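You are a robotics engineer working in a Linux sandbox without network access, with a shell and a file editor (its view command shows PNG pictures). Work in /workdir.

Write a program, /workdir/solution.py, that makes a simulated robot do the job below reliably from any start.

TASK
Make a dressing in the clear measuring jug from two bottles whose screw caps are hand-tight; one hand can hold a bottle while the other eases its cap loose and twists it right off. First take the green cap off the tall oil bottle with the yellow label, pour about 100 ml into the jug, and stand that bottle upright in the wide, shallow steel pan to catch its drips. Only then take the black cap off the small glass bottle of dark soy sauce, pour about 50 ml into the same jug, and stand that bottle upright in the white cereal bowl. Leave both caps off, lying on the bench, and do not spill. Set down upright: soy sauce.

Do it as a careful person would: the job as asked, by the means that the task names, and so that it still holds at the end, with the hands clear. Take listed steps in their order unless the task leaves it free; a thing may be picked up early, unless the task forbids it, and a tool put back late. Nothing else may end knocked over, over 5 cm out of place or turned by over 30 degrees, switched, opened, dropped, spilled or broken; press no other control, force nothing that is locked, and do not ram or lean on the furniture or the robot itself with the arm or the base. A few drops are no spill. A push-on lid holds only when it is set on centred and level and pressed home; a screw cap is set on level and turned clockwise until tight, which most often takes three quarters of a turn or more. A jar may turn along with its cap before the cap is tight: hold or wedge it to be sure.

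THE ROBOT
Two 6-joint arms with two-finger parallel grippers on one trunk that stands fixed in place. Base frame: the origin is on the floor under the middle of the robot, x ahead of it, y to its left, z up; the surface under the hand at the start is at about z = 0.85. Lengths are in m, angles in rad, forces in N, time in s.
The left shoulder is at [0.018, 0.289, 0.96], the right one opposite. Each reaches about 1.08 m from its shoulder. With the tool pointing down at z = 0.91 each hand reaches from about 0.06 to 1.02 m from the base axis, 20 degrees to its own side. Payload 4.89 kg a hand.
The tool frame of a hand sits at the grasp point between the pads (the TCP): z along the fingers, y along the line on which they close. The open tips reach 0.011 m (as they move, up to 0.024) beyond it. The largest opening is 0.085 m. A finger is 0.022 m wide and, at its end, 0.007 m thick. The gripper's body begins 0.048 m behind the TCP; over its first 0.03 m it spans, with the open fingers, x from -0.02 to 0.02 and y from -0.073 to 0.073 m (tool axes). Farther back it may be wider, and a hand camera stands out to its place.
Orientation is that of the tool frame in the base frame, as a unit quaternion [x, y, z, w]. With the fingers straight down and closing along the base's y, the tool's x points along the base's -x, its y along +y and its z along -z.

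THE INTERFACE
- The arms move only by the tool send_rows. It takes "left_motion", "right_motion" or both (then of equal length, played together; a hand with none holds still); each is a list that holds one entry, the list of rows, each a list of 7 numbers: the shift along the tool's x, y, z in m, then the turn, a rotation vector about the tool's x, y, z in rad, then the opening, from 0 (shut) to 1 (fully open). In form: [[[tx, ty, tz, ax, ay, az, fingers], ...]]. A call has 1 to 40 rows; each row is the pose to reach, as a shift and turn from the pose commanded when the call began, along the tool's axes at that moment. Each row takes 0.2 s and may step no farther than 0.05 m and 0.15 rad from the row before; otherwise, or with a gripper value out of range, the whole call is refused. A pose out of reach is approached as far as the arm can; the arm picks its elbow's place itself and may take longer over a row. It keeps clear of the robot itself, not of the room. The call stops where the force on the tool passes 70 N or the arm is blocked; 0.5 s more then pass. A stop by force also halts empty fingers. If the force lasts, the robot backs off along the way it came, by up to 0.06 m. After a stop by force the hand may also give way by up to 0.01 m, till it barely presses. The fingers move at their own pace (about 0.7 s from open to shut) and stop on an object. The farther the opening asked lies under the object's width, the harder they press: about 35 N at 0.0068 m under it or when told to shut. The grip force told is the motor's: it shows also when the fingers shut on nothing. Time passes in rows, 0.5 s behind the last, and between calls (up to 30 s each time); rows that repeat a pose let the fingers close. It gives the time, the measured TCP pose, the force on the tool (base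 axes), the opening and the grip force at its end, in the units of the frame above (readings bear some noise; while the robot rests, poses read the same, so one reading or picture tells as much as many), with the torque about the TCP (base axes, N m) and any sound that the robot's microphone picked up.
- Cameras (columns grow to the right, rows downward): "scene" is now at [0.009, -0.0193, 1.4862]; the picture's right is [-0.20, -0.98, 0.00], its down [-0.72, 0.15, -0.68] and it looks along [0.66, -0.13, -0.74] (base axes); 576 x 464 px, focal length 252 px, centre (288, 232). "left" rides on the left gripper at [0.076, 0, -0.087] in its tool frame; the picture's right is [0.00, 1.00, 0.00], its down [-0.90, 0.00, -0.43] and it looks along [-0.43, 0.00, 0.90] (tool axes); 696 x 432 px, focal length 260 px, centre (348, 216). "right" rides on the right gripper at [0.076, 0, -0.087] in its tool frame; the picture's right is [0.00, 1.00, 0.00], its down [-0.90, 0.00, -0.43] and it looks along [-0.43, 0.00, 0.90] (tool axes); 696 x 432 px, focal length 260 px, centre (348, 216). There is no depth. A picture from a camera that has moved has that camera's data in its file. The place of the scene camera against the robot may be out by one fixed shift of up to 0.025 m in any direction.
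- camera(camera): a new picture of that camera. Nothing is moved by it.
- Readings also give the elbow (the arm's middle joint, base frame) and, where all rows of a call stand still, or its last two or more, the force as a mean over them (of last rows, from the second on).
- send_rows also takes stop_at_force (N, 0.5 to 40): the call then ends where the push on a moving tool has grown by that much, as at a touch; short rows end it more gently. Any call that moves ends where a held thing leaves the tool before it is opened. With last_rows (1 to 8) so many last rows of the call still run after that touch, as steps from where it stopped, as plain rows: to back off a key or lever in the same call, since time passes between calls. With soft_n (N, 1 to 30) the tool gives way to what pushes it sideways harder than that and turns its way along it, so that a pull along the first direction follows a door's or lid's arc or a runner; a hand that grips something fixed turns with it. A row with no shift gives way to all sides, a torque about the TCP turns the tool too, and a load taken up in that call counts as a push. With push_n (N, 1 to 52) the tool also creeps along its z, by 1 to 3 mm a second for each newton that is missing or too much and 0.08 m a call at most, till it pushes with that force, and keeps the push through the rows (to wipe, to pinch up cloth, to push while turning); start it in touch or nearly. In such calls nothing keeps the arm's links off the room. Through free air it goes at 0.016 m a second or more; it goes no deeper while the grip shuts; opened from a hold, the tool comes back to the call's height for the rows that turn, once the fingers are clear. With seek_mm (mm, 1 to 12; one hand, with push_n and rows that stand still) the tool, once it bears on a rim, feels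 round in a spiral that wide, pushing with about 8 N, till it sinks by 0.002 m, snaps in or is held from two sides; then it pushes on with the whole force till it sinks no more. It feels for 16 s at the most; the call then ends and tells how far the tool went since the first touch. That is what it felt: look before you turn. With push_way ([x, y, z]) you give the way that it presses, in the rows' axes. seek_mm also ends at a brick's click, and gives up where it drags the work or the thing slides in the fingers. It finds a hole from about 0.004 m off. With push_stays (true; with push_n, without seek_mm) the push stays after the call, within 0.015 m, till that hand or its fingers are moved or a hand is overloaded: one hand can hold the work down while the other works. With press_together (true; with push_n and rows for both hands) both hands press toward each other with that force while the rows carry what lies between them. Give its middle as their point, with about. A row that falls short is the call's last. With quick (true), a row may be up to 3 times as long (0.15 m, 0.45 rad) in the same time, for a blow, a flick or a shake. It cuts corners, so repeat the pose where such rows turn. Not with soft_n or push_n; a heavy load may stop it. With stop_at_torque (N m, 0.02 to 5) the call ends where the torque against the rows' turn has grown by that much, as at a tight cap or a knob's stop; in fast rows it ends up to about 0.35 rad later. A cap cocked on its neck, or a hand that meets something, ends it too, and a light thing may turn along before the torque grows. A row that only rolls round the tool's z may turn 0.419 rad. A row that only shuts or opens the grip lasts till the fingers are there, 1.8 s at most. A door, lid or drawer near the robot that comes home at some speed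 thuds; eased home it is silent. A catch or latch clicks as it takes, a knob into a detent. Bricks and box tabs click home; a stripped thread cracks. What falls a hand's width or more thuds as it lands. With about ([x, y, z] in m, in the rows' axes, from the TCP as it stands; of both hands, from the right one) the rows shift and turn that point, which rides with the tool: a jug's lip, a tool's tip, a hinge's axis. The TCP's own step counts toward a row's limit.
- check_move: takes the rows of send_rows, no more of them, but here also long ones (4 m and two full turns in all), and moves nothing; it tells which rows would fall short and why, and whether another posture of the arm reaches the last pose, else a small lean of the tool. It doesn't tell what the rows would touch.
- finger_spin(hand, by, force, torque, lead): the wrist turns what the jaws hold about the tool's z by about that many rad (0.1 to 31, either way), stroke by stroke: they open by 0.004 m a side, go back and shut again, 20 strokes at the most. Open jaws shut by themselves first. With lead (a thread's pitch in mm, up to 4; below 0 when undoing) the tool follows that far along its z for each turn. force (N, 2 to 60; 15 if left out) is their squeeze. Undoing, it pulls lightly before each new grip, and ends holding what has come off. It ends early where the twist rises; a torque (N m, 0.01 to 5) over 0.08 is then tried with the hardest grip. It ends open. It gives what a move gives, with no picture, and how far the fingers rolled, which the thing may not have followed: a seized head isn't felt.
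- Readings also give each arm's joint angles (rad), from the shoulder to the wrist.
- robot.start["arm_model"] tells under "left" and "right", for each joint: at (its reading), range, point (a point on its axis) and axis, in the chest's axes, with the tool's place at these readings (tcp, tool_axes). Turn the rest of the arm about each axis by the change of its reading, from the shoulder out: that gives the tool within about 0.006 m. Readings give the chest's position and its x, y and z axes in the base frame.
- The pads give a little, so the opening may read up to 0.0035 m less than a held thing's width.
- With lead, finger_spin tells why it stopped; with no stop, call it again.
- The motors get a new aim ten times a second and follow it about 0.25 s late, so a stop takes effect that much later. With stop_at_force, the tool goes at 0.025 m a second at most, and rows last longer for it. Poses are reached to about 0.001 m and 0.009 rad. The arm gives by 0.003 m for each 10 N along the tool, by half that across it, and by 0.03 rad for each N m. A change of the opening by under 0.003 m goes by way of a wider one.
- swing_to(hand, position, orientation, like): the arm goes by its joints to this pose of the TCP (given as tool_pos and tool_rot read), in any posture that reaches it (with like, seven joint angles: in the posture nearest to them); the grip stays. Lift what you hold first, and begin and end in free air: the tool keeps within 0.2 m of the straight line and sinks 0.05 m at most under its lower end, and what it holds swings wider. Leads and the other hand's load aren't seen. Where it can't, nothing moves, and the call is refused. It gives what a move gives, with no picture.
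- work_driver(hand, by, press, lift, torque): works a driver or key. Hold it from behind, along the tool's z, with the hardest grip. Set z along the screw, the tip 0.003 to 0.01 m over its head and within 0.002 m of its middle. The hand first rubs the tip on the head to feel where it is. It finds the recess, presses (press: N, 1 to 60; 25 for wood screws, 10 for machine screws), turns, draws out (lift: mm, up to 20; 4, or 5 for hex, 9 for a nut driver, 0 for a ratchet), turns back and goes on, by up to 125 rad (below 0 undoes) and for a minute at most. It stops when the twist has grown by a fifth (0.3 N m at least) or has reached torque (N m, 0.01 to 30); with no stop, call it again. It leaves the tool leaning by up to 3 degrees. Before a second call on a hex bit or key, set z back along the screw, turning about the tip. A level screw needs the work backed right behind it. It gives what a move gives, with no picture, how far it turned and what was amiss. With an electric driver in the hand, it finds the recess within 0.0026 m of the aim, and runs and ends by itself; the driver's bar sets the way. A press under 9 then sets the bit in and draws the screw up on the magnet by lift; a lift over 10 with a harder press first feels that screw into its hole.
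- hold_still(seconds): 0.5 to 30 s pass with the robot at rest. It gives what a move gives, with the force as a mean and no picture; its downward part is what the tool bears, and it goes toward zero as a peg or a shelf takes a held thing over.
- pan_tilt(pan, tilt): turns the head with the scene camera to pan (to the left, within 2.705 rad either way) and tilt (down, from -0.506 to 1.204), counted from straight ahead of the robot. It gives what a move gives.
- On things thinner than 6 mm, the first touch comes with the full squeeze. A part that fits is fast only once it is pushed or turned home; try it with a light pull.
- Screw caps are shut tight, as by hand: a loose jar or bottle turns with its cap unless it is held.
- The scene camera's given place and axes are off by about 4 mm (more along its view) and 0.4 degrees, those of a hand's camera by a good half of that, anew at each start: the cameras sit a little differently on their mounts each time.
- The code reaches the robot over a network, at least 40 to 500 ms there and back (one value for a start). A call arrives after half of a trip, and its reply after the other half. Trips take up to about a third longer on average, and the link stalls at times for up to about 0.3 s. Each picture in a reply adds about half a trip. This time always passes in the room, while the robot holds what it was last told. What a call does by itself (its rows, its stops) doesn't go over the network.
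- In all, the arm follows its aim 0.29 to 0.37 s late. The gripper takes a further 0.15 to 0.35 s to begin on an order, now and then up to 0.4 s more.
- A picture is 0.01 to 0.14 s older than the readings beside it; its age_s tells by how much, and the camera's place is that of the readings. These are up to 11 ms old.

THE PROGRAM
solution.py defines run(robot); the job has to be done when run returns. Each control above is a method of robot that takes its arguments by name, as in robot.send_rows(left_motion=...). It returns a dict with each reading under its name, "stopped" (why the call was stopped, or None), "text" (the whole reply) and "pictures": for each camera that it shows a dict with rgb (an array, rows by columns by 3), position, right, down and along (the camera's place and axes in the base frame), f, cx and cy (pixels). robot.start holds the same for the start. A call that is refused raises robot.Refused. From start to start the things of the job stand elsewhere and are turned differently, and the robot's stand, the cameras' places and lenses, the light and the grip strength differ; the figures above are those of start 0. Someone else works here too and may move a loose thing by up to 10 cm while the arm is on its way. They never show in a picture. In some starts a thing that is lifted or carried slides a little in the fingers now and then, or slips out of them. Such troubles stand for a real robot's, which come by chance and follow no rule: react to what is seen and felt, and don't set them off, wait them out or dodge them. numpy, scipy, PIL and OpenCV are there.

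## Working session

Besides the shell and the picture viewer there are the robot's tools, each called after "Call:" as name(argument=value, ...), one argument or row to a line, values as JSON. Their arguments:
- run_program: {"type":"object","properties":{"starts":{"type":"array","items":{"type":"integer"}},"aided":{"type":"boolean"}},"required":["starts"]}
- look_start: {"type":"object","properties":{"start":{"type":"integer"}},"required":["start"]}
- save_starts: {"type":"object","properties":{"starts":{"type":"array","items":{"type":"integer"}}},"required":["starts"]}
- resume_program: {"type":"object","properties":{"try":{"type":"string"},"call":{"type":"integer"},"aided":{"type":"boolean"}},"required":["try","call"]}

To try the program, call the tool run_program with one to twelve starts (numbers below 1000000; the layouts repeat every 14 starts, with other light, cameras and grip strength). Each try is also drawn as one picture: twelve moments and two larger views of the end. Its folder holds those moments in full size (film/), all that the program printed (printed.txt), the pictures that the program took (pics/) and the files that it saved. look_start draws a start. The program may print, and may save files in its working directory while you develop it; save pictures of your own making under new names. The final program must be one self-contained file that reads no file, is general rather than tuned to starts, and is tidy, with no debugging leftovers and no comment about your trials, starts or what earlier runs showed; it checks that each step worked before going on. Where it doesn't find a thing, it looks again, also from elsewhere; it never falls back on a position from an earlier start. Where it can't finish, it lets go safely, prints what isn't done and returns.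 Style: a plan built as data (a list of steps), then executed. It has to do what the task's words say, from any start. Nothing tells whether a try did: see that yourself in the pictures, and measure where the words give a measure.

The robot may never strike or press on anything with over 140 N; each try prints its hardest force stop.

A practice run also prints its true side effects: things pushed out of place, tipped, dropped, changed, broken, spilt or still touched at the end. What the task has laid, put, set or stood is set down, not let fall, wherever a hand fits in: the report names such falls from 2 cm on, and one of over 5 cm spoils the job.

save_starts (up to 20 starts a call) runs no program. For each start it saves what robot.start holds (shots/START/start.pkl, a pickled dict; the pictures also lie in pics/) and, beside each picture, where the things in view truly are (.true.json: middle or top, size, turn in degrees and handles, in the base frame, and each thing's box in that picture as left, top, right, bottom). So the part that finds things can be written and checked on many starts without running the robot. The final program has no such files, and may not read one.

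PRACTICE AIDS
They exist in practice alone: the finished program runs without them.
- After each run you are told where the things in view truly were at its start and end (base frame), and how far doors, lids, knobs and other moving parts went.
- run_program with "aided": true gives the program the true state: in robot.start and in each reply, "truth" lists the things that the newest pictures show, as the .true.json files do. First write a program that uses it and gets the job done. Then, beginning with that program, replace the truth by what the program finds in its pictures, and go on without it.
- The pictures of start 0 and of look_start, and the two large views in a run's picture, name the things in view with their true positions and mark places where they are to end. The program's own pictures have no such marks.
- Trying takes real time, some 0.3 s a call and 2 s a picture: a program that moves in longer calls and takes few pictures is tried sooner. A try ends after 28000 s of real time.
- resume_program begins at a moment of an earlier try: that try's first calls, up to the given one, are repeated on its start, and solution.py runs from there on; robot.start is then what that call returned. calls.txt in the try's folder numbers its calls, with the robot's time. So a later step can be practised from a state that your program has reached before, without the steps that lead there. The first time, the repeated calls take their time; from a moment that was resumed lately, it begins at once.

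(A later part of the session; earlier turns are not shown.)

```bash
cd /workdir && cat src/h_job.py
```

```text
# ---------------------------------------------------------------- the steps

SURVEY = (("right", (0.36, -0.27, 1.32), 0.0), ("left", (0.33, 0.2, 1.32), 0.0), ("left", (0.5, 0.53, 1.33), 0.1),
          ("right", (0.46, -0.04, 1.32), 0.0), ("right", (0.62, -0.3, 1.3), 0.1), ("left", (0.7, 0.22, 1.3), 0.2))
SEARCH = ((0.4, -0.3, 1.3), (0.36, 0.05, 1.3), (0.62, 0.08, 1.3), (0.62, -0.25, 1.3))
REST = {"left": pose((0.58, 0.44, 1.3), from_side(0.0, 0.3)), "right": pose((0.42, -0.4, 1.28), from_above(0.3))}
SURE = {"oil": 0.36, "soy": 0.36, "open oil": 0.38, "open soy": 0.36, "jug": 0.38, "pan": 0.38, "bowl": 0.45,
        "oil cap": 0.38, "soy cap": 0.4}
LEAST_ROOM = {"pan": 0.004, "bowl": 0.016}      # with less, the right hand brings the bottle to the dish
POURING_ROUNDS = ((0.0, 2), (0.85, 2), (0.98, 1), (0.98, 1))    # (share to pour up to, long weighings after it)
CAP_SHAPE = np.array([[0, 0, 0.012, 0.02]])


class Job:
    """The steps of the job. Each first makes sure of what it needs, so that it can be tried again."""

    def __init__(self, robot):
        self.rig = Rig(robot)
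        self.scene = Scene()
        self.opened = set()
        self.doses = {}
        self.tipped = None          # (the function from tilt to tool pose, the tilt) while pouring

    # -- getting about

    def limits(self, hand):
        return dict(gap=max(self.rig.gap(hand), self.rig.opening[hand] * FULL_GAP), load=self.rig.held[hand],
                    others=self.rig.balls(OTHER[hand]), wrist=self.rig.wrist(hand))

    def travel(self, hand, goal):
        start = self.rig.pose(hand)
        if not np.allclose(start, goal, atol=0.002):
            pace = dict(step=0.02, angle_step=0.08) if self.rig.held[hand] else {}
            self.rig.move(hand, *self.scene.route(hand, start, goal, **self.limits(hand)), **pace)

    def lift(self, hand, height):
        """Raise the load till its foot is at least at a height over the bench."""
        missing = BENCH + height - self.rig.where(hand)[2, 3]
        if missing > 0.002:
            self.rig.move(hand, shifted(self.rig.pose(hand), UP * missing), step=0.012)

    def set_down(self, hand):
        """Lower the load by feel till it stands."""
        rig, load = self.rig, self.rig.held[hand]
        height = lambda: rig.where(hand)[2, 3] - BENCH - self.scene.floor(rig.where(hand)[:2, 3])
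        if not rig.feel(hand, shifted(rig.pose(hand), -UP * (height() + 0.06)), 2.5, step=0.002):
            raise Failed(f"nothing was felt under the {load.name}")
        if height() > (0.012 if load.shape is CAP_SHAPE else 0.025):
            rig.move(hand, shifted(rig.pose(hand), UP * 0.02), step=0.012)
            raise Failed(f"the {load.name} met something on its way down")
        load.slide += height()

    def set_aside(self, hand):
        """Stand the load on a free part of the bench nearby, and keep hold of it."""
        self.lift(hand, 0.02)
        where = self.rig.where(hand)
        yaws = np.radians(np.arange(-70, 6, 15)) if hand == "left" else [bearing(where[:3, 0])]
        self.travel(hand, shifted(self.scene.free_spot(hand, where[:2, 3], yaws, **self.limits(hand)), UP * 0.03))
        try:
            self.set_down(hand)
        except Failed:
            if self.rig.held[hand]:
                self.scene.places["obstacle"] = self.rig.where(hand)[:2, 3]
            raise

    def rest(self):
        for hand in ("left", "right"):
            self.travel(hand, REST[hand])

    # -- looking

    def find(self, views, name, near=None, within=0.14):
        """Where the views show a thing, or None."""
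        looks = "open " + name if name in self.opened else name
        may_share = lambda a, b: a in self.opened and b in FLOORS
        taken = [(place, POSTS[other][0][0] + 0.01) for other, place in self.scene.places.items()
                 if other != name and not may_share(name, other) and not may_share(other, name)]
        foot = self.scene.floor(near) if name in self.opened else 0.0
        place, score = locate(views, looks, near, within, BENCH + foot, taken)
        expected = near is not None and np.linalg.norm(place - near) < EXPECTED
        return place if score + BENEFIT * expected > SURE[looks] else None

    def survey(self):
        """Find everything from above, then turn the left wrist over for its side grips."""
        views, scene = [], self.scene
        for hand, position, lean in SURVEY:
            self.travel(hand, pose(position, from_above(0.0, lean)))
            views.append(self.rig.view(hand))
        for name in ("oil", "bowl", "soy", "pan", "jug"):
            place = self.find(views, name)
            scene.places[name] = self.search(name, views) if place is None else place
        scene.turns["jug"] = handle_turn(views, scene.places["jug"])
        scene.clutter = Clutter(views, [(place, POSTS[name][0][0] + (0.055 if name == "jug" else 0.03))
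                                        for name, place in scene.places.items()])
        self.rig.swing("left", REST["left"])

    def search(self, name, views, near=None):
        """Look for a thing far and wide, from further places."""
        for position in SEARCH:
            with suppress(Failed):
                self.travel("right", pose(position, from_above(0.0)))
                views.append(self.rig.view("right"))
                place = self.find(views[-3:], name, near, within=0.25) if len(views) > 1 else None
                if place is not None:
                    return place
        raise Failed(f"the {name} is not to be seen")

    def look_at(self, name, sweep=()):
        """See anew where a thing stands, clear of the poses that the left hand is to take; tell whether it has moved.

        A new place is believed only when it is seen from two sides.
        """
        scene, before = self.scene, self.scene.places[name]
        views, tried = [], []
        for goal in scene.viewpoints(name, self.rig.pose("right"), self.rig.balls("left", sweep)):
            if len(tried) == 4 or any(np.linalg.norm(goal[:3, 3] - position) < 0.1 for position in tried):
                continue
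            tried.append(goal[:3, 3])
            with suppress(Failed):
                self.travel("right", goal)
                views.append(self.rig.view("right"))
                place = self.find(views[-2:], name, before)
                if place is not None and (len(views) > 1 or np.linalg.norm(place - before) < EXPECTED):
                    break
        else:
            place = self.search(name, views, before)
        scene.places[name], moved = place, np.linalg.norm(place - before) > EXPECTED
        if name == "jug" and (moved or not len(sweep)):
            scene.turns[name] = handle_turn(views[-2:], place)
        return moved

    def top(self, bottle):
        """The height over its foot at which a bottle is pinched to carry it, and its width there."""
        if bottle.name in self.opened:
            return bottle.mouth, bottle.neck_width
        return bottle.cap_top - 0.012, bottle.cap_width

    def confirm(self, bottle, view, place):
        """Make sure from a close view that a bottle still stands at a place; tell where exactly."""
        seen = self.find([view], bottle.name, place, within=0.025)
        if seen is None or np.linalg.norm(seen - place) > 0.016:
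            raise Failed(f"the {bottle.title} is not where it was")
        return seen

    def sight(self, bottle):
        """Centre on a bottle's top from two opposite sides, so that the camera's own error cancels; tell its pose."""
        scene, name = self.scene, bottle.name
        self.look_at(name)
        place, views, found = scene.places[name], [], []
        overs = [backed(top_grip(place, bottle.cap_top + scene.floor(place), facing(place), lean), 0.06)
                 for lean in LEANS]
        pairs = [[over @ pose((0, 0, 0), turn(UP, roll)) for roll in (-np.pi / 2, np.pi / 2)] for over in overs]
        rooms = [min(SNUG, *scene.room("right", pair, **self.limits("right"))) for pair in pairs]
        for goal in pairs[int(np.argmax(rooms))]:
            self.travel("right", goal)
            views.append(self.rig.view("right"))
            found.append(self.confirm(bottle, views[-1], found[0] if found else place))
        place = scene.places[name] = np.mean(found, axis=0)
        scene.turns[name] = flats_turn(views, place) if bottle.square else 0.0
        return upright(place, scene.turns[name], scene.floor(place))

    def slid(self, bottle):
        """See whether the bottle has slid farther down in the left hand, and allow for it."""
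        rig, load = self.rig, self.rig.held["left"]
        seen = sag(View(rig.picture("left")), bottle.name, rig.pose("left") @ load.grip)
        if load.first_sag is None:
            load.first_sag = seen
        slide = seen - load.first_sag if rig.gap("left") > load.width - 0.004 else 0.06
        if slide < load.slide + 0.004:
            return False
        load.slide = slide
        return True

    # -- taking hold and letting go

    def hold(self, hand, name, shape, where):
        """Note that the hand now holds a thing that is at the given pose."""
        self.rig.held[hand] = Load(name, self.rig.gap(hand), shape, np.linalg.inv(self.rig.pose(hand)) @ where)
        self.scene.places.pop(name, None)

    def let_go(self, hand):
        """Open the fingers and draw them back."""
        rig, load = self.rig, self.rig.held[hand]
        if load and not rig.holds(OTHER[hand], load.name):
            self.scene.places[load.name] = rig.where(hand)[:2, 3]
        rig.fingers(hand, FULL_GAP if hand == "left" else min(rig.gap(hand) + 0.034, FULL_GAP))
        rig.move(hand, backed(rig.pose(hand), 0.085 if hand == "left" else 0.06), step=0.015)

    def close_on(self, hand, bottle, grip, width, where):
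        """Feel forward to the grip and shut the hand on a bottle that stands at a pose."""
        if self.rig.feel(hand, grip, 5.0, step=0.005) or abs(self.rig.fingers(hand, 0) - width) > 0.006:
            self.let_go(hand)
            raise Failed(f"the {hand} hand missed the {bottle.title}")
        self.hold(hand, bottle.name, bottle.shape, where)

    def pinch(self, bottle, grip, where):
        """Come down round a bottle's cap or neck and shut the right hand on it."""
        width = self.top(bottle)[1]
        self.rig.opening["right"] = (width + 0.036) / FULL_GAP
        self.travel("right", backed(grip, 0.055))
        if not self.rig.held["left"]:
            self.confirm(bottle, self.rig.view("right"), where[:2, 3])
        self.close_on("right", bottle, grip, width, where)

    def clasp(self, bottle, place, yaw):
        """Come up to a bottle from the side and shut the left hand round its body."""
        grip = side_grip(bottle, place, yaw)
        self.travel("left", backed(grip, 0.085))
        self.rig.move("left", backed(grip, 0.055))
        self.close_on("left", bottle, grip, bottle.width, upright(place, yaw))

    def carry(self, end):
        """Bring the bottle in the right hand to a pose."""
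        self.lift("right", LOW)
        self.travel("right", end @ np.linalg.inv(self.rig.held["right"].seat))

    def take(self, bottle):
        """Bring a bottle by its top to where both hands have room, and grip its body with the left hand."""
        rig, scene = self.rig, self.scene
        if rig.holds("left", bottle.name):
            return
        self.travel("left", REST["left"])
        start = self.sight(bottle)
        top = self.top(bottle)[0] + scene.floor(start[:2, 3])
        pinch, end, yaw = scene.hand_over(bottle, top, start, REST["left"])
        self.pinch(bottle, pinch, start)
        if end is not start:
            self.carry(end)
            self.set_down("right")
        self.clasp(bottle, rig.where("right")[:2, 3], yaw)
        self.let_go("right")

    def regrip(self, bottle):
        """Stand the bottle on the bench, see how far ahead of the left hand it is, and grip it anew."""
        self.travel("right", REST["right"])
        self.set_aside("left")
        where = self.rig.where("left")
        self.let_go("left")
        self.look_at(bottle.name)
        self.travel("right", REST["right"])
        ahead, aside = (self.scene.places[bottle.name] - where[:2, 3]) @ where[:2, :2]
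        if abs(aside) > EXPECTED:
            raise Failed(f"the {bottle.title} is not where it was")
        self.clasp(bottle, where[:2, 3] + ahead * where[:2, 0], bearing(where[:3, 0]))

    def secure(self, bottle, height):
        """Raise the bottle in the left hand to a height; if it has slid far, stand it and grip it anew."""
        rig = self.rig
        for _ in range(3):
            self.slid(bottle)
            if rig.held["left"].slide < bottle.most_slide:
                self.lift("left", height)
                self.slid(bottle)
            if rig.held["left"].slide < bottle.most_slide:
                self.lift("left", height)
                return
            self.regrip(bottle)
        raise Failed(f"the {bottle.title} keeps sliding")

    # -- caps

    def uncap(self, bottle):
        """Ease the cap loose and twist it right off, while the left hand holds the bottle."""
        rig = self.rig
        if bottle.name in self.opened:
            return
        self.take(bottle)
        where = rig.where("left")
        self.pinch(bottle, top_grip(where[:2, 3], bottle.cap_top, bearing(where[:3, 0])), where)
        for _ in range(4):
            reply = rig.call("finger_spin", hand="right", by=-12.0, force=30.0, torque=2.0, lead=-3.0)
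            if "come off" in (reply["stopped"] or ""):
                break
        else:
            raise Failed(f"the cap of the {bottle.title} did not come off")
        self.opened.add(bottle.name)
        tool = rig.pose("right")
        self.hold("right", bottle.cap, CAP_SHAPE, pose(tool[:3, 3] - 0.022 * UP, turn(UP, bearing(-tool[:3, 0]))))
        self.lift("right", bottle.mouth + 0.032)

    def lay_cap(self, bottle):
        """Lay the cap on a free part of the bench, and see that it lies there."""
        if self.rig.holds("right", bottle.cap):
            self.set_aside("right")
            self.let_go("right")
        self.look_at(bottle.cap)

    # -- pouring

    def tip(self, tilt):
        tool, start = self.tipped
        self.tipped = tool, tilt
        tilts = np.linspace(start, tilt, max(1, math.ceil(abs(tilt - start) / 3)) + 1)[1:]
        stopped = self.rig.follow("left", [tool(tilt) for tilt in tilts])
        if stopped:
            raise Failed(f"the bottle could not be tilted: {stopped}")

    def aim(self, bottle):
        """Bring the bottle's lip over the jug, tilted almost far enough to pour."""
        self.look_at("jug")
        for _ in range(6):
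            self.secure(bottle, 0.025)
            tool = self.scene.pouring(bottle, self.rig.held["left"])
            sweep = [tool(tilt) for tilt in range(0, 111, 15)]
            sweep += list(along([self.rig.pose("left"), tool(0)], 0.08, 0.4))
            if self.look_at("jug", sweep):
                continue
            self.travel("left", tool(0))
            if self.slid(bottle) or self.look_at("jug", sweep):
                continue
            self.tipped = tool, 0
            self.tip(bottle.first_tilt)
            if not self.look_at("jug", sweep):
                return
            self.tip(0)
        raise Failed(f"the {bottle.title} could not be brought over the jug")

    def pour(self, bottle, millilitres):
        """Tilt the bottle by small steps and weigh it after each, till it is lighter by the amount."""
        rig = self.rig
        self.take(bottle)
        self.aim(bottle)
        dose = self.doses.setdefault(bottle.name, Dose(bottle, rig.state["clock"]))

        def weigh_at(tilt, seconds):
            dose.advance(self.tipped[1], rig.state["clock"] + 0.6)
            self.tip(tilt)
            weight = rig.weight("left", seconds)
            dose.weigh(tilt, rig.state["clock"], seconds, weight)

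        tilt = bottle.first_tilt
        for share, weighings in POURING_ROUNDS:
            if dose.amount() > 0.95 * millilitres:
                break
            while dose.amount() < share * millilitres and tilt < 112:
                tilt = dose.next_tilt(tilt, 1.03 * share * millilitres, 6.0, 2.5)
                weigh_at(tilt, 4)
            for _ in range(weighings):
                weigh_at(bottle.first_tilt, 30)
        self.tip(0)
        self.tipped = None
        if dose.amount() < 0.85 * millilitres:
            raise Failed(f"only about {dose.amount():.0f} ml have run out")
        print(f"poured about {dose.amount():.0f} ml from the {bottle.title}")

    # -- putting away

    def stand(self, bottle, dish):
        """Stand the open bottle in its dish: with the left hand if that has room, else with the right."""
        if not self.rig.holds("left", bottle.name) and self.stands_in(bottle, dish):
            return
        self.take(bottle)
        if not self.stand_from_side(bottle, dish):
            self.stand_from_above(bottle, dish)
        if not self.stands_in(bottle, dish):
            raise Failed(f"the {bottle.title} does not stand in the {dish}")

    def stands_in(self, bottle, dish):
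        apart = lambda: np.linalg.norm(self.scene.places[bottle.name] - self.scene.places[dish])
        self.travel("left", REST["left"])
        self.look_at(bottle.name)
        if apart() > 0.02:
            self.look_at(dish)
        return apart() < POSTS[dish][0][0] / 2

    def stand_from_side(self, bottle, dish):
        """Tell whether the left hand had room to stand the bottle in the dish."""
        rig, scene = self.rig, self.scene
        clear = POSTS[dish][0][1] + 0.03
        for _ in range(6):
            self.travel("right", REST["right"])
            if scene.dish_grip(rig.held["left"], dish)[1] < LEAST_ROOM[dish]:
                return False
            self.secure(bottle, clear)
            grip = scene.dish_grip(rig.held["left"], dish)[0]
            self.travel("left", shifted(grip, UP * clear))
            if self.look_at(dish, [grip, backed(grip, 0.085)]) or self.slid(bottle):
                continue
            rig.move("left", shifted(rig.pose("left"), [*(scene.places[dish] - rig.where("left")[:2, 3]), 0]))
            self.set_down("left")
            if not self.look_at(dish, [backed(grip, 0.085)]):
                self.let_go("left")
                return True
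        raise Failed(f"the {bottle.title} could not be brought into the {dish}")

    def stand_from_above(self, bottle, dish):
        """Pass the bottle to the right hand, which carries it by its neck into the dish."""
        rig, scene = self.rig, self.scene
        self.set_aside("left")
        self.look_at(dish)
        start = rig.where("left")
        clear, own = POSTS[dish][0][1] + 0.03, bearing(start[:3, 0])
        ends = [upright(scene.places[dish], own + spin, clear) for spin in (0, 0.5, -0.5, 1.0)]
        pinch, end = scene.carrying(bottle, bottle.mouth, start, ends, rig.pose("left"), REST["left"])
        self.pinch(bottle, pinch, start)
        self.let_go("left")
        self.travel("left", REST["left"])
        self.carry(end)
        seen = self.find([rig.view("right")], dish, scene.places[dish])
        if seen is not None and np.linalg.norm(seen - scene.places[dish]) > EXPECTED:
            scene.places[dish] = end[:2, 3] = seen
            self.carry(end)
        self.set_down("right")
        self.let_go("right")

    # -- after a failed step

    def recover(self):
        """Bring a tilted bottle upright, and free the hands that have lost their load or their purpose."""
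        rig = self.rig
        rig.weight("left", 1.0)
        if self.tipped and rig.held["left"]:
            self.tip(0)
        self.tipped = None
        while rig.dropped:
            name, place = rig.dropped.popitem()
            if not any(rig.holds(hand, name) for hand in OTHER):
                self.scene.places[name] = place
        if any(rig.holds("right", bottle.name) for bottle in (OIL, SOY)):
            if rig.where("right")[2, 3] > BENCH + 0.01:
                self.set_aside("right")
            self.let_go("right")
        for hand, load in list(rig.held.items()):
            capped = hand == "left" and load and load.name not in self.opened
            if capped or not load and rig.opening[hand] == 0:
                self.let_go(hand)

    def give_up(self):
        """Set down whatever is still held and take the hands away."""
        for hand in ("right", "left"):
            with suppress(Failed):
                if self.rig.held[hand]:
                    self.set_aside(hand)
                    self.let_go(hand)
                self.travel(hand, REST[hand])


@dataclass(frozen=True)
class Step:
    title: str
    action: Callable
    arguments: tuple = ()
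    vital: bool = True      # whether the steps after it depend on it


PLAN = [
    Step("find the things", Job.survey),
    Step("take the green cap off the oil bottle", Job.uncap, (OIL,)),
    Step("lay the green cap on the bench", Job.lay_cap, (OIL,), vital=False),
    Step("pour 100 ml of oil into the jug", Job.pour, (OIL, 100)),
    Step("stand the oil bottle in the pan", Job.stand, (OIL, "pan")),
    Step("take the black cap off the soy sauce bottle", Job.uncap, (SOY,)),
    Step("lay the black cap on the bench", Job.lay_cap, (SOY,), vital=False),
    Step("pour 50 ml of soy sauce into the jug", Job.pour, (SOY, 50)),
    Step("stand the soy sauce bottle in the bowl", Job.stand, (SOY, "bowl")),
    Step("take the hands away", Job.rest),
]


def attempt(job, step):
    """Do a step, trying again after trouble; tell whether it is done."""
    for _ in range(4 if step.vital else 2):
        try:
            step.action(job, *step.arguments)
            return True
        except Failed as trouble:
            print(f"{step.title}: {trouble}")
        for _ in range(2):
            with suppress(Failed):
                job.recover()
                break
    return False


def run(robot):
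    job, undone = Job(robot), []
    for number, step in enumerate(PLAN):
        if attempt(job, step):
            continue
        if step.vital or job.rig.held["right"]:
            undone += PLAN[number:]
            job.give_up()
            break
        undone.append(step)
    print("not done: " + "; ".join(step.title for step in undone) if undone else "the dressing is made")
```

```bash
cd /workdir && cat src/e_scene.py src/f_rig.py src/g_dose.py
```

```text
# ---------------------------------------------------------------- the things and the room between them


@dataclass(frozen=True)
class Bottle:
    name: str
    title: str
    square: bool
    width: float
    profile: tuple          # (height, radius) of balls that cover it
    mouth: float            # height of the open mouth
    neck_width: float
    cap_top: float
    cap_width: float
    grip_height: float
    dip: float              # how far the holding hand points down
    most_slide: float       # after sliding down farther in the hand it is gripped anew
    density: float          # g per ml
    ml_per_degree: float
    ease: float             # ml a second that run out with 1 ml standing over the lip
    first_tilt: float       # degrees; nothing runs out yet, even of a somewhat fuller bottle

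    @property
    def cap(self):
        return self.name + " cap"

    @property
    def shape(self):
        """Balls that cover it, from the middle of its foot."""
        rim = [(*((0.54 * self.width - 0.01) * heading(a))[:2], 0.01, 0.012) for a in np.arange(8) * np.pi / 4]
        return np.array([(0, 0, height, radius) for height, radius in self.profile] + rim)


OIL = Bottle(name="oil", title="oil bottle", square=True, width=0.078,
             profile=((0.04, 0.048), (0.075, 0.048), (0.11, 0.048), (0.145, 0.048), (0.175, 0.046), (0.21, 0.034),
                      (0.238, 0.021), (0.262, 0.018)),
             mouth=0.273, neck_width=0.03, cap_top=0.276, cap_width=0.037,
             grip_height=0.118, dip=math.radians(4), most_slide=0.025,
             density=0.92, ml_per_degree=45.0, ease=0.009, first_tilt=68.0)
SOY = Bottle(name="soy", title="soy sauce bottle", square=False, width=0.046,
             profile=((0.022, 0.025), (0.045, 0.025), (0.068, 0.025), (0.09, 0.024), (0.115, 0.019), (0.137, 0.014),
                      (0.155, 0.014), (0.173, 0.014)),
             mouth=0.183, neck_width=0.022, cap_top=0.186, cap_width=0.028,
             grip_height=0.085, dip=math.radians(12), most_slide=0.016,
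             density=1.15, ml_per_degree=9.0, ease=0.1, first_tilt=77.0)

# Upright posts (radius, height) that cover each thing where it stands.
POSTS = {
    "oil": ((0.046, 0.2), (0.034, 0.232), (0.021, 0.282)),
    "soy": ((0.024, 0.118), (0.015, 0.19)),
    "jug": ((0.062, 0.146),),
    "pan": ((0.094, 0.049),),
    "bowl": ((0.077, 0.068),),
    "oil cap": ((0.02, 0.025),),
    "soy cap": ((0.016, 0.025),),
    "obstacle": ((0.05, 0.03),),
}
FLOORS = {"pan": 0.004, "bowl": 0.008}
JUG_RIM = 0.145
CAP_HEIGHT = 0.018
LOW = 0.012                 # a bottle that hangs by its top is carried this high over the bench
LEANS = (0.0, 0.25, 0.45, 0.65)
ROOMY, SNUG, TIGHT = 0.03, 0.018, 0.008


@dataclass
class Load:
    """What a hand holds."""
    name: str
    width: float
    shape: np.ndarray       # balls that cover it, in its own axes
    grip: np.ndarray        # its pose in the tool's axes when it was gripped
    slide: float = 0.0      # how far it has slid down since
    first_sag: float = None

    @property
    def seat(self):
        """Its pose in the tool's axes."""
        return self.grip @ pose(-UP * self.slide, np.eye(3))

    @property
    def balls(self):
        return placed(self.seat, self.shape)[0]

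    def standing(self, place, yaw, height=0.0):
        """The tool pose at which it stands upright at a place."""
        return upright(place, yaw, height) @ np.linalg.inv(self.seat)


def side_grip(bottle, place, yaw):
    return pose(at(place, bottle.grip_height), from_side(yaw, bottle.dip))


def top_grip(place, top, yaw, lean=0.0):
    """The pose in which the fingertips lie round a cap or neck that ends at the height top."""
    return backed(pose(at(place, top - CAP_HEIGHT / 2), from_above(yaw, lean)), 0.013)


def facing(place):
    """The heading from the right shoulder to a place."""
    return bearing(place[:2] - SHOULDER[:2] * [1, -1])


def quarter(angle):
    """An angle brought within an eighth of a turn of zero by quarter turns."""
    return (angle + np.pi / 4) % (np.pi / 2) - np.pi / 4


class Scene:
    """Where the things stand that no hand holds, and how much room the arms have among them."""

    def __init__(self):
        self.places = {}
        self.turns = {}
        self.clutter = None
        self.random = np.random.default_rng(0)
        self.last_way = {"left": [], "right": []}

    def posts(self, ignore=()):
        posts = [(*place, radius, BENCH + height) for name, place in self.places.items() if name not in ignore
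                 for radius, height in POSTS[name]]
        if "jug" in self.turns and "jug" not in ignore:
            handle = heading(self.turns["jug"])[:2]
            posts += [(*(self.places["jug"] + reach * handle), radius, BENCH + JUG_RIM)
                      for reach, radius in ((0.08, 0.022), (-0.052, 0.026))]
        return posts

    def floor(self, place):
        """The height over the bench at which a thing stands at a place."""
        return max(floor if np.linalg.norm(place - self.places.get(dish, np.inf)) < 0.035 else 0.0
                   for dish, floor in FLOORS.items())

    def room(self, hand, poses, gap=FULL_GAP, load=None, ignore=(), others=None, wrist=None, bench=BENCH):
        """For each pose, the least distance of the arm and its load from all else; -1 if out of reach."""
        joints, balls = posture(hand, poses, gap, wrist)
        rooms = [(balls[..., 2] - balls[..., 3]).min(axis=1) - bench, body_gap(balls) - 0.04, joint_gap(joints)]
        if load:
            balls = np.hstack([balls, placed(poses, load.balls)])
        rooms.append(post_gap(balls, self.posts(ignore)))
        if self.clutter:
            rooms.append(self.clutter.gap(balls))
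        if others is not None:
            rooms.append(ball_gap(balls, others) - 0.012)
        return np.nan_to_num(np.min(rooms, axis=0), nan=-1.0)

    def way_points(self, hand, start, goal, count, loaded):
        """Poses through which a way might lead: over and behind both ends, and strewn round them."""
        points = [shifted(backed(end, back), UP * rise) for end in (start, goal) for back in (0, 0.06)
                  for rise in (0, 0.03, 0.06, 0.1, 0.15, 0.2, 0.27)][1:] + ([] if loaded else self.last_way[hand])
        strewn = blend(start, goal, self.random.uniform(0, 1, count))
        spread = self.random.uniform(0.2, 1, (count, 1))
        strewn[:, :2, 3] += spread * self.random.uniform(-0.3, 0.3, (count, 2))
        strewn[:, 2, 3] = self.random.uniform(min(start[2, 3], goal[2, 3], 1.15), 1.38, count)
        spin = spread * self.random.uniform(-1, 1, (count, 1)) * (np.pi if hand == "right" else 1.3)
        strewn[:, :3, :3] = Rotation.from_rotvec(spin * UP).as_matrix() @ strewn[:, :3, :3]
        return np.vstack([points, strewn])

    def route(self, hand, start, goal, **limits):
        """Corner poses of a short way, low with a load, that keeps its distance from everything."""
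        ends, loaded = self.room(hand, [start, goal], **limits), bool(limits.get("load"))

        def clear(poses, wanted):
            for end, room in zip((start, goal), ends):
                away = np.linalg.norm(poses[:, :3, 3] - end[:3, 3], axis=1)
                wanted = np.minimum(wanted, room - 0.003 + 0.25 * np.maximum(away - 0.03, 0))
            return self.room(hand, poses, **limits) > np.maximum(wanted, -0.5)

        def blocked(first, second, wanted):
            poses = along([first, second], 0.02, 0.1)
            joints = posture(hand, [first, *poses], wrist=limits.get("wrist"))[0]
            return poses[~(clear(poses, wanted) & (abs(np.diff(joints, axis=0)).max(axis=1) < 0.4)), :3, 3]

        if ends[1] > 0 and not len(blocked(start, goal, ROOMY)):
            return [goal]
        for wanted in (ROOMY, SNUG, TIGHT) if ends[1] > 0 else ():
            points = self.way_points(hand, start, goal, 400, loaded)
            points = np.vstack([[start, goal], points[clear(points, wanted)][:150]])
            joints = posture(hand, points, wrist=limits.get("wrist"))[0]
            high = np.maximum(points[:, 2, 3] - max(start[2, 3], goal[2, 3]), 0) * (4 if loaded else 0)
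            costs = cdist(points[:, :3, 3], points[:, :3, 3]) * (1 + high + high[:, None])
            costs = np.nan_to_num(costs + 0.1 * cdist(joints, joints, "chebyshev") ** 2 + 0.06, nan=np.inf)
            corners = shortest_way(points[:, :3, 3], costs, lambda a, b: blocked(points[a], points[b], wanted))
            if corners:
                self.last_way[hand] = list(points[corners])
                return self.last_way[hand]
        raise Failed(f"the {hand} hand has no clear way")

    def side_room(self, grips, ignore, further=()):
        """The room of the left hand that comes to, or leaves, each of the side grips."""
        room = np.full(len(grips), np.inf)
        for back, rise in ((0, 0), (0.09, 0), (0.09, 0.07), (0, 0.1), *further):
            poses = np.array(grips)
            poses[:, :3, 3] += rise * UP - back * poses[:, :3, 2]
            fit = room > 0
            if fit.any():
                room[fit] = np.minimum(room[fit], self.room("left", poses[fit], ignore=ignore))
        return room

    def top_room(self, grips, bottle, left):
        """The room of the right hand that comes to, or leaves, each of the grips on a bottle's top."""
        grips, others = np.reshape(grips, (-1, 4, 4)), posture("left", left, bottle.width)[1][0]
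        return np.min([self.room("right", [backed(grip, back) for grip in grips], bottle.cap_width + 0.036,
                                 ignore=[bottle.name], others=others) for back in (0.0, 0.06)], axis=0)

    def work_spots(self, bottle):
        """Places and headings at which the left hand can hold the bottle under the right, the best first."""
        here = self.places[bottle.name]
        yaws = np.radians(np.arange(-100, 21, 10))
        own = self.turns[bottle.name] + np.arange(-4, 4) * np.pi / 2 if bottle.square else yaws
        options = [(here, yaw) for yaw in own if -2 < yaw < 0.6]
        options += [(np.array([x, y]), yaw) for x in np.arange(0.33, 0.67, 0.03)
                    for y in np.arange(-0.22, 0.3, 0.03) for yaw in yaws]
        grips = np.array([side_grip(bottle, place, yaw) for place, yaw in options])
        tops = np.array([top_grip(place, bottle.cap_top, yaw) for place, yaw in options])
        shapes = placed([upright(place, 0) for place, _ in options], bottle.shape)
        room = np.min([self.side_room(grips, [bottle.name], [(0.12, 0.15), (0.16, 0.28)]),
                       self.room("right", [backed(top, 0.06) for top in tops], ignore=[bottle.name]),
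                       post_gap(shapes, self.posts([bottle.name])), self.clutter.gap(shapes)], axis=0)
        fit = np.flatnonzero(room > TIGHT)
        hands = pair_gap(posture("left", grips[fit], bottle.width)[1], posture("right", tops[fit])[1][:, 17:])
        moved = np.linalg.norm([options[k][0] - here for k in fit], axis=-1)
        merit = np.minimum(room[fit], 0.045) + np.minimum(hands, 0.035) - 0.04 * moved + 0.012 * (moved == 0)
        return [options[k] for k in fit[np.argsort(-merit)]]

    def hand_over(self, bottle, top, start, left):
        """How the right hand brings a bottle to the left: its grip, the bottle's pose on arrival, the left's heading."""
        own = bearing(start[:3, 0])
        for spot, yaw in self.work_spots(bottle)[:20]:
            spins = quarter(yaw - own) + np.array([0, -0.5, 0.5]) * np.pi if bottle.square else (0, -0.4, -0.8, -1.2)
            ends = [start] if np.allclose(spot, start[:2, 3]) else [upright(spot, own + spin, LOW) for spin in spins]
            grip = side_grip(bottle, spot, yaw)
            with suppress(Failed):
                pinch, end = self.carrying(bottle, top, start, ends, left, grip)
                right = posture("right", end @ np.linalg.inv(start) @ pinch, bottle.cap_width)[1][0]
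                self.route("left", left, backed(grip, 0.085), ignore=[bottle.name],
                           others=np.vstack([right, placed(end, bottle.shape)[0]]))
                return pinch, end, yaw
        raise Failed(f"there is no room to hold the {bottle.title}")

    def carrying(self, bottle, top, start, ends, left_now, left_then):
        """The right hand's grip on a bottle's top, and the best of the poses (ends) to carry the bottle to."""
        leans, offs = np.array(list(itertools.product(LEANS, np.arange(-2.0, 1.3, 0.4)))).T
        place = start[:2, 3]
        grips = np.array([top_grip(place, top, facing(place) + off, lean) for lean, off in zip(leans, offs)])
        goals = (np.array(ends) @ np.linalg.inv(start))[:, None] @ grips
        room = np.minimum(self.top_room(grips, bottle, left_now),
                          self.top_room(goals, bottle, left_then).reshape(len(ends), -1))
        merit = np.minimum(room, 0.022) - 0.02 * leans - 0.001 * (abs(offs) + np.arange(len(ends))[:, None])
        end, grip = np.unravel_index(np.where(room > TIGHT, merit, -np.inf).argmax(), room.shape)
        if room[end, grip] <= TIGHT:
            raise Failed(f"the {bottle.title} is out of reach")
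        return grips[grip], ends[end]

    def dish_grip(self, load, dish):
        """The pose in which the left hand stands its load in the dish and gets away, and its room."""
        yaws = np.radians(np.arange(-120, 51, 3))
        grips = [load.standing(self.places[dish], yaw, FLOORS[dish]) for yaw in yaws]
        room = self.side_room(grips, [dish])
        natural = bearing(self.places[dish] - SHOULDER[:2])
        best = int((np.minimum(room, 0.05) - 0.01 * abs(yaws - natural)).argmax())
        return grips[best], room[best]

    def free_spot(self, hand, here, yaws, **limits):
        """The pose in which a hand stands its load on a free part of the bench, not beyond the jug or a dish."""
        spots = np.array(list(itertools.product(np.arange(0.35, 0.66, 0.025), np.arange(-0.45, 0.3, 0.025))))
        apart = lambda points, names: np.min([np.linalg.norm(points - self.places[name], axis=-1) - POSTS[name][0][0]
                                              for name in names], axis=0)
        passing = apart(np.linspace(here, spots, 9)[2:], ["jug", *FLOORS]).min(axis=0)
        merit = (0.3 * np.minimum(apart(spots, self.places), 0.06) + np.minimum(passing, 0.04)
                 - 0.1 * np.linalg.norm(spots - here, axis=1))
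        poses = np.array([limits["load"].standing(spot, yaw) for yaw in yaws for spot in spots])
        room = self.room(hand, poses, **dict(limits, gap=limits["gap"] + 0.034, bench=BENCH - 0.035))
        if hand == "left":
            over = [top_grip(spot, 0.25, yaw) for yaw in yaws for spot in spots]
            room = np.min([room, self.side_room(poses, ()), self.room("right", over)], axis=0)
        return poses[(2 * np.minimum(room, ROOMY) + np.tile(merit, len(yaws)) - (room < TIGHT)).argmax()]

    def viewpoints(self, name, start, others):
        """Poses from which the right camera has a good view of a thing, the best first."""
        place, posts = self.places[name], POSTS[name]
        middle = at(place, 0.6 * posts[-1][1])
        marks = np.array([at(place + radius * heading(angle)[:2], height) for angle in np.arange(8) * np.pi / 4
                          for radius, height in ((0.75 * posts[0][0], 0.0), *posts)])
        poses, rays, merits = [], [], []
        for yaw, slant, far in itertools.product(np.radians(np.arange(-90, 151, 30)), (0.0, 0.25, 0.5, 0.75, 0.95),
                                                 (0.28, 0.36, 0.46, 0.58, 0.7)):
            sight = math.sin(slant) * heading(yaw) - math.cos(slant) * UP
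            axes = from_above(yaw, slant - 0.22)
            poses.append(pose(middle - far * sight - axes @ CAMERA_AT, axes))
            rays.append(np.c_[middle - np.linspace(0.06, far, 14)[:, None] * sight, np.zeros(14)])
            merits.append(-0.5 * far - 0.1 * slant - 0.02 * abs(yaw - 0.5)
                          - 0.1 * np.linalg.norm(poses[-1][:3, 3] - start[:3, 3]))
        fit = (self.room("right", poses, others=others) > 0.04) & (np.array(poses)[:, 2, 3] > BENCH + 0.22)
        poses, rays, merits = (np.array(values)[fit] for values in (poses, rays, merits))
        if not fit.any():
            return poses
        merits += 3 * np.minimum(np.minimum(post_gap(rays, self.posts([name])), self.clutter.gap(rays)), 0.02)
        merits -= [0.8 * hidden_share(ray[-1, :3], marks, others) for ray in rays]
        return poses[np.argsort(-merits)]

    def pouring(self, bottle, load):
        """A function from tilt in degrees to the tool pose that keeps the bottle's lip over the jug."""
        tilts = np.arange(0.0, 116.0, 5.0)
        lifts = np.arange(0.03, 0.24, 0.01)
        first = np.flatnonzero(tilts >= bottle.first_tilt)[0]
        aside = 0.008 + (0.1 + bottle.width) * np.clip(1 - tilts / (bottle.first_tilt - 15), 0, 1)
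        jug, best = self.places["jug"], (-np.inf, None)
        for yaw, side in itertools.product(np.radians(np.arange(-90, 11, 10)), (1, -1)):

            def tool(tilt, lift, yaw=yaw, side=side):
                axes = turn(UP, yaw) @ turn([side, 0, 0], math.radians(tilt))
                lip = at(jug, JUG_RIM + lift) - np.interp(tilt, tilts, aside) * side * heading(yaw - np.pi / 2)
                foot = lip - axes @ [0, -side * bottle.neck_width / 2, bottle.mouth]
                return pose(foot, axes) @ np.linalg.inv(load.seat)

            poses = np.repeat([[tool(tilt, 0)] for tilt in tilts], len(lifts), axis=1)
            poses[..., 2, 3] += lifts
            held = placed(poses, load.balls)
            room = np.minimum(self.room("left", poses, bottle.width, load),
                              (held[..., 2] - held[..., 3]).min(axis=1) - BENCH - 0.01)
            fits = (room > SNUG).reshape(len(tilts), -1)
            needed = np.maximum.accumulate(lifts[fits.argmax(axis=1)][::-1])[::-1]
            merit = -needed[first + 2:].mean() - 0.3 * needed[first] - 0.01 * abs(yaw + 0.6) - 0.02 * (side < 0)
            if merit > best[0] and fits[np.arange(len(tilts)), np.searchsorted(lifts, needed)].all():
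                best = (merit, lambda tilt, tool=tool, needed=needed: tool(tilt, np.interp(tilt, tilts, needed)))
        if best[1] is None:
            raise Failed("there is no room to pour")
        return best[1]


def shortest_way(nodes, costs, blocked):
    """The cheapest chain of nodes from 0 (left out) to 1 with no blocked leg, or None.

    Legs are tested only when they come up; those that pass near a blocked place grow dearer.
    """
    proven, lengths = set(), cdist(nodes, nodes)
    for _ in range(200):
        before = dijkstra(costs, indices=0, return_predecessors=True)[1]
        if before[1] < 0:
            break
        chain = [1]
        while chain[0]:
            chain.insert(0, before[chain[0]])
        for leg in zip(chain, chain[1:]):
            places = () if leg in proven else blocked(*leg)
            if len(places):
                away = np.linalg.norm(nodes - places[len(places) // 2], axis=1)
                costs[away + away[:, None] < np.hypot(lengths, 0.06)] += 0.02
                costs[leg] = np.inf
                break
            proven.add(leg)
        else:
            return chain[1:]
    return None


# ---------------------------------------------------------------- the robot's controls

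OTHER = {"left": "right", "right": "left"}


class Rig:
    """The robot in terms of base-frame poses; it knows what each hand holds."""

    def __init__(self, robot):
        self.robot = robot
        self.state = dict(robot.start)
        self.opening = {"left": 1.0, "right": 1.0}
        self.held = {"left": None, "right": None}
        self.dropped = {}           # over which place each lost load left the hand

    def call(self, control, **arguments):
        """Use a control, keep its readings and make sure that no load is lost."""
        try:
            reply = getattr(self.robot, control)(**arguments)
        except self.robot.Refused as refusal:
            raise Failed(f"{control} was refused: {refusal}") from None
        self.state.update(reply)
        for hand, load in self.held.items():
            if load and self.gap(hand) < 0.008:
                self.held[hand], self.dropped[load.name] = None, (self.pose(hand) @ load.seat)[:2, 3]
                raise Failed(f"the {load.name} has slipped out of the {hand} hand")
        return reply

    def pose(self, hand):
        return pose(self.state[hand + "_tool_pos"], Rotation.from_quat(self.state[hand + "_tool_rot"]).as_matrix())

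    def where(self, hand):
        """The pose of what the hand holds."""
        return self.pose(hand) @ self.held[hand].seat

    def gap(self, hand):
        return self.state[hand + "_finger_gap"]

    def wrist(self, hand):
        return 1 if self.state[hand + "_joint angles"][5] > 0 else -1

    def holds(self, hand, name):
        return bool(self.held[hand]) and self.held[hand].name == name

    def balls(self, hand, poses=()):
        """Balls that cover the arm and what it holds, now and at the further poses."""
        poses = np.array([self.pose(hand), *poses])
        balls = posture(hand, poses, self.gap(hand), self.wrist(hand))[1]
        if self.held[hand]:
            balls = np.hstack([balls, placed(poses, self.held[hand].balls)])
        return balls.reshape(-1, 4)

    def follow(self, hand, poses, **options):
        """Send the poses as rows; tell why the motion was stopped, if it was."""
        while len(poses):
            local = np.linalg.inv(self.pose(hand)) @ np.array(poses[:40])
            spins = Rotation.from_matrix(local[:, :3, :3]).as_rotvec()
            count = int(np.argmax(np.append(np.linalg.norm(spins, axis=1) > 2.8, True)))
            rows = np.c_[local[:, :3, 3], spins, np.full(len(local), self.opening[hand])][:count]
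            stopped = self.call("send_rows", **{hand + "_motion": [rows.tolist()]}, **options)["stopped"]
            if stopped:
                return stopped
            poses = poses[count:]
        return None

    def move(self, hand, *corners, step=0.035, angle_step=0.12, **options):
        """Go through free air; the arm must get there."""
        stopped = self.follow(hand, along([self.pose(hand), *corners], step, angle_step, eased=True), **options)
        if stopped or np.linalg.norm(self.pose(hand)[:3, 3] - corners[-1][:3, 3]) > 0.012:
            raise Failed(f"the {hand} arm did not get through: {stopped or 'it fell short'}")

    def feel(self, hand, goal, force, step=0.003):
        """Creep toward a pose; tell whether something was touched on the way."""
        return self.follow(hand, along([self.pose(hand), goal], step, 0.03), stop_at_force=force) is not None

    def fingers(self, hand, gap):
        """Set the fingers to a gap, or shut them with 0; tell the gap that they come to."""
        if gap:
            self.held[hand] = None
        self.opening[hand] = min(1.0, gap / FULL_GAP)
        for _ in range(2):
            self.call("send_rows", **{hand + "_motion": [[[0.0] * 6 + [self.opening[hand]]]]})
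            if gap == 0 and self.state[hand + "_gripper_force"] > 15 or self.gap(hand) > gap - 0.003 > 0:
                break
        return self.gap(hand)

    def weight(self, hand, seconds):
        """The mean weight on a hand at rest."""
        return -self.call("hold_still", seconds=seconds)[hand + "_mean force"][2]

    def picture(self, hand):
        return self.call("camera", camera=hand)["pictures"][hand]

    def view(self, hand):
        hidden = self.balls(OTHER[hand])
        if self.held[hand]:
            hidden = np.vstack([hidden, placed(self.pose(hand), self.held[hand].balls)[0]])
        return View(self.picture(hand), hidden)

    def swing(self, hand, goal):
        joints = np.insert(posture(hand, goal)[0][0], 2, 0.0)
        self.call("swing_to", hand=hand, position=goal[:3, 3].tolist(), like=joints.tolist(),
                  orientation=Rotation.from_matrix(goal[:3, :3]).as_quat().tolist())


# ---------------------------------------------------------------- dosing by weight


class Dose:
    """How much has run out of a bottle, judged from the noisy weights felt while it is tilted.

    Many guesses of the tilt at which it starts to run and of how freely it runs are carried
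    along; each is believed as far as it explains all the weighings so far.
    """

    NOISE = 0.17        # N, of a one-second mean
    GUESSES = 40000

    def __init__(self, bottle, clock):
        random = np.random.default_rng(0)
        self.newton_per_ml = bottle.density * 9.81e-3
        self.onset = random.uniform(bottle.first_tilt, 108, self.GUESSES)
        self.slope = bottle.ml_per_degree * np.exp(random.normal(0, 0.25, self.GUESSES))
        self.ease = bottle.ease * np.exp(random.normal(0, 0.7, self.GUESSES))
        self.out = np.zeros(self.GUESSES)
        self.sums = np.zeros((3, self.GUESSES))
        self.belief = np.full(self.GUESSES, 1 / self.GUESSES)
        self.clock = clock

    def after(self, tilt, seconds):
        """The amounts out after a while at a tilt."""
        head = np.maximum(self.slope * (tilt - self.onset) - self.out, 0)
        return self.out + head - head / (1 + 0.5 * self.ease * np.sqrt(head) * seconds) ** 2

    def advance(self, tilt, clock):
        self.out, self.clock = self.after(tilt, clock - self.clock), clock

    def weigh(self, tilt, clock, seconds, weight):
        """Take in a mean weight over the seconds up to the clock."""
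        self.advance(tilt, max(self.clock, clock - seconds))
        full = weight + self.newton_per_ml * self.after(tilt, seconds / 2)
        self.advance(tilt, clock)
        self.sums += seconds * np.array([full ** 0, full, full ** 2])
        misfit = (self.sums[2] - self.sums[1] ** 2 / self.sums[0]) / self.NOISE ** 2
        self.belief = np.exp(-0.5 * (misfit - misfit.min()))
        self.belief /= self.belief.sum()

    def amount(self):
        return float(self.belief @ self.out)

    def next_tilt(self, tilt, target, seconds, stride):
        """The steepest next tilt at which the pour stays gentle and cannot well pass the target."""
        for change in stride * np.array([1, 0.6, 0.3, 0.15, 0, -0.15, -0.3, -0.6]):
            out = self.after(tilt + change, seconds)
            if self.belief @ ((out > 1.12 * target) | (out - self.out > 0.35 * target)) < 0.01:
                break
        return tilt + change
```

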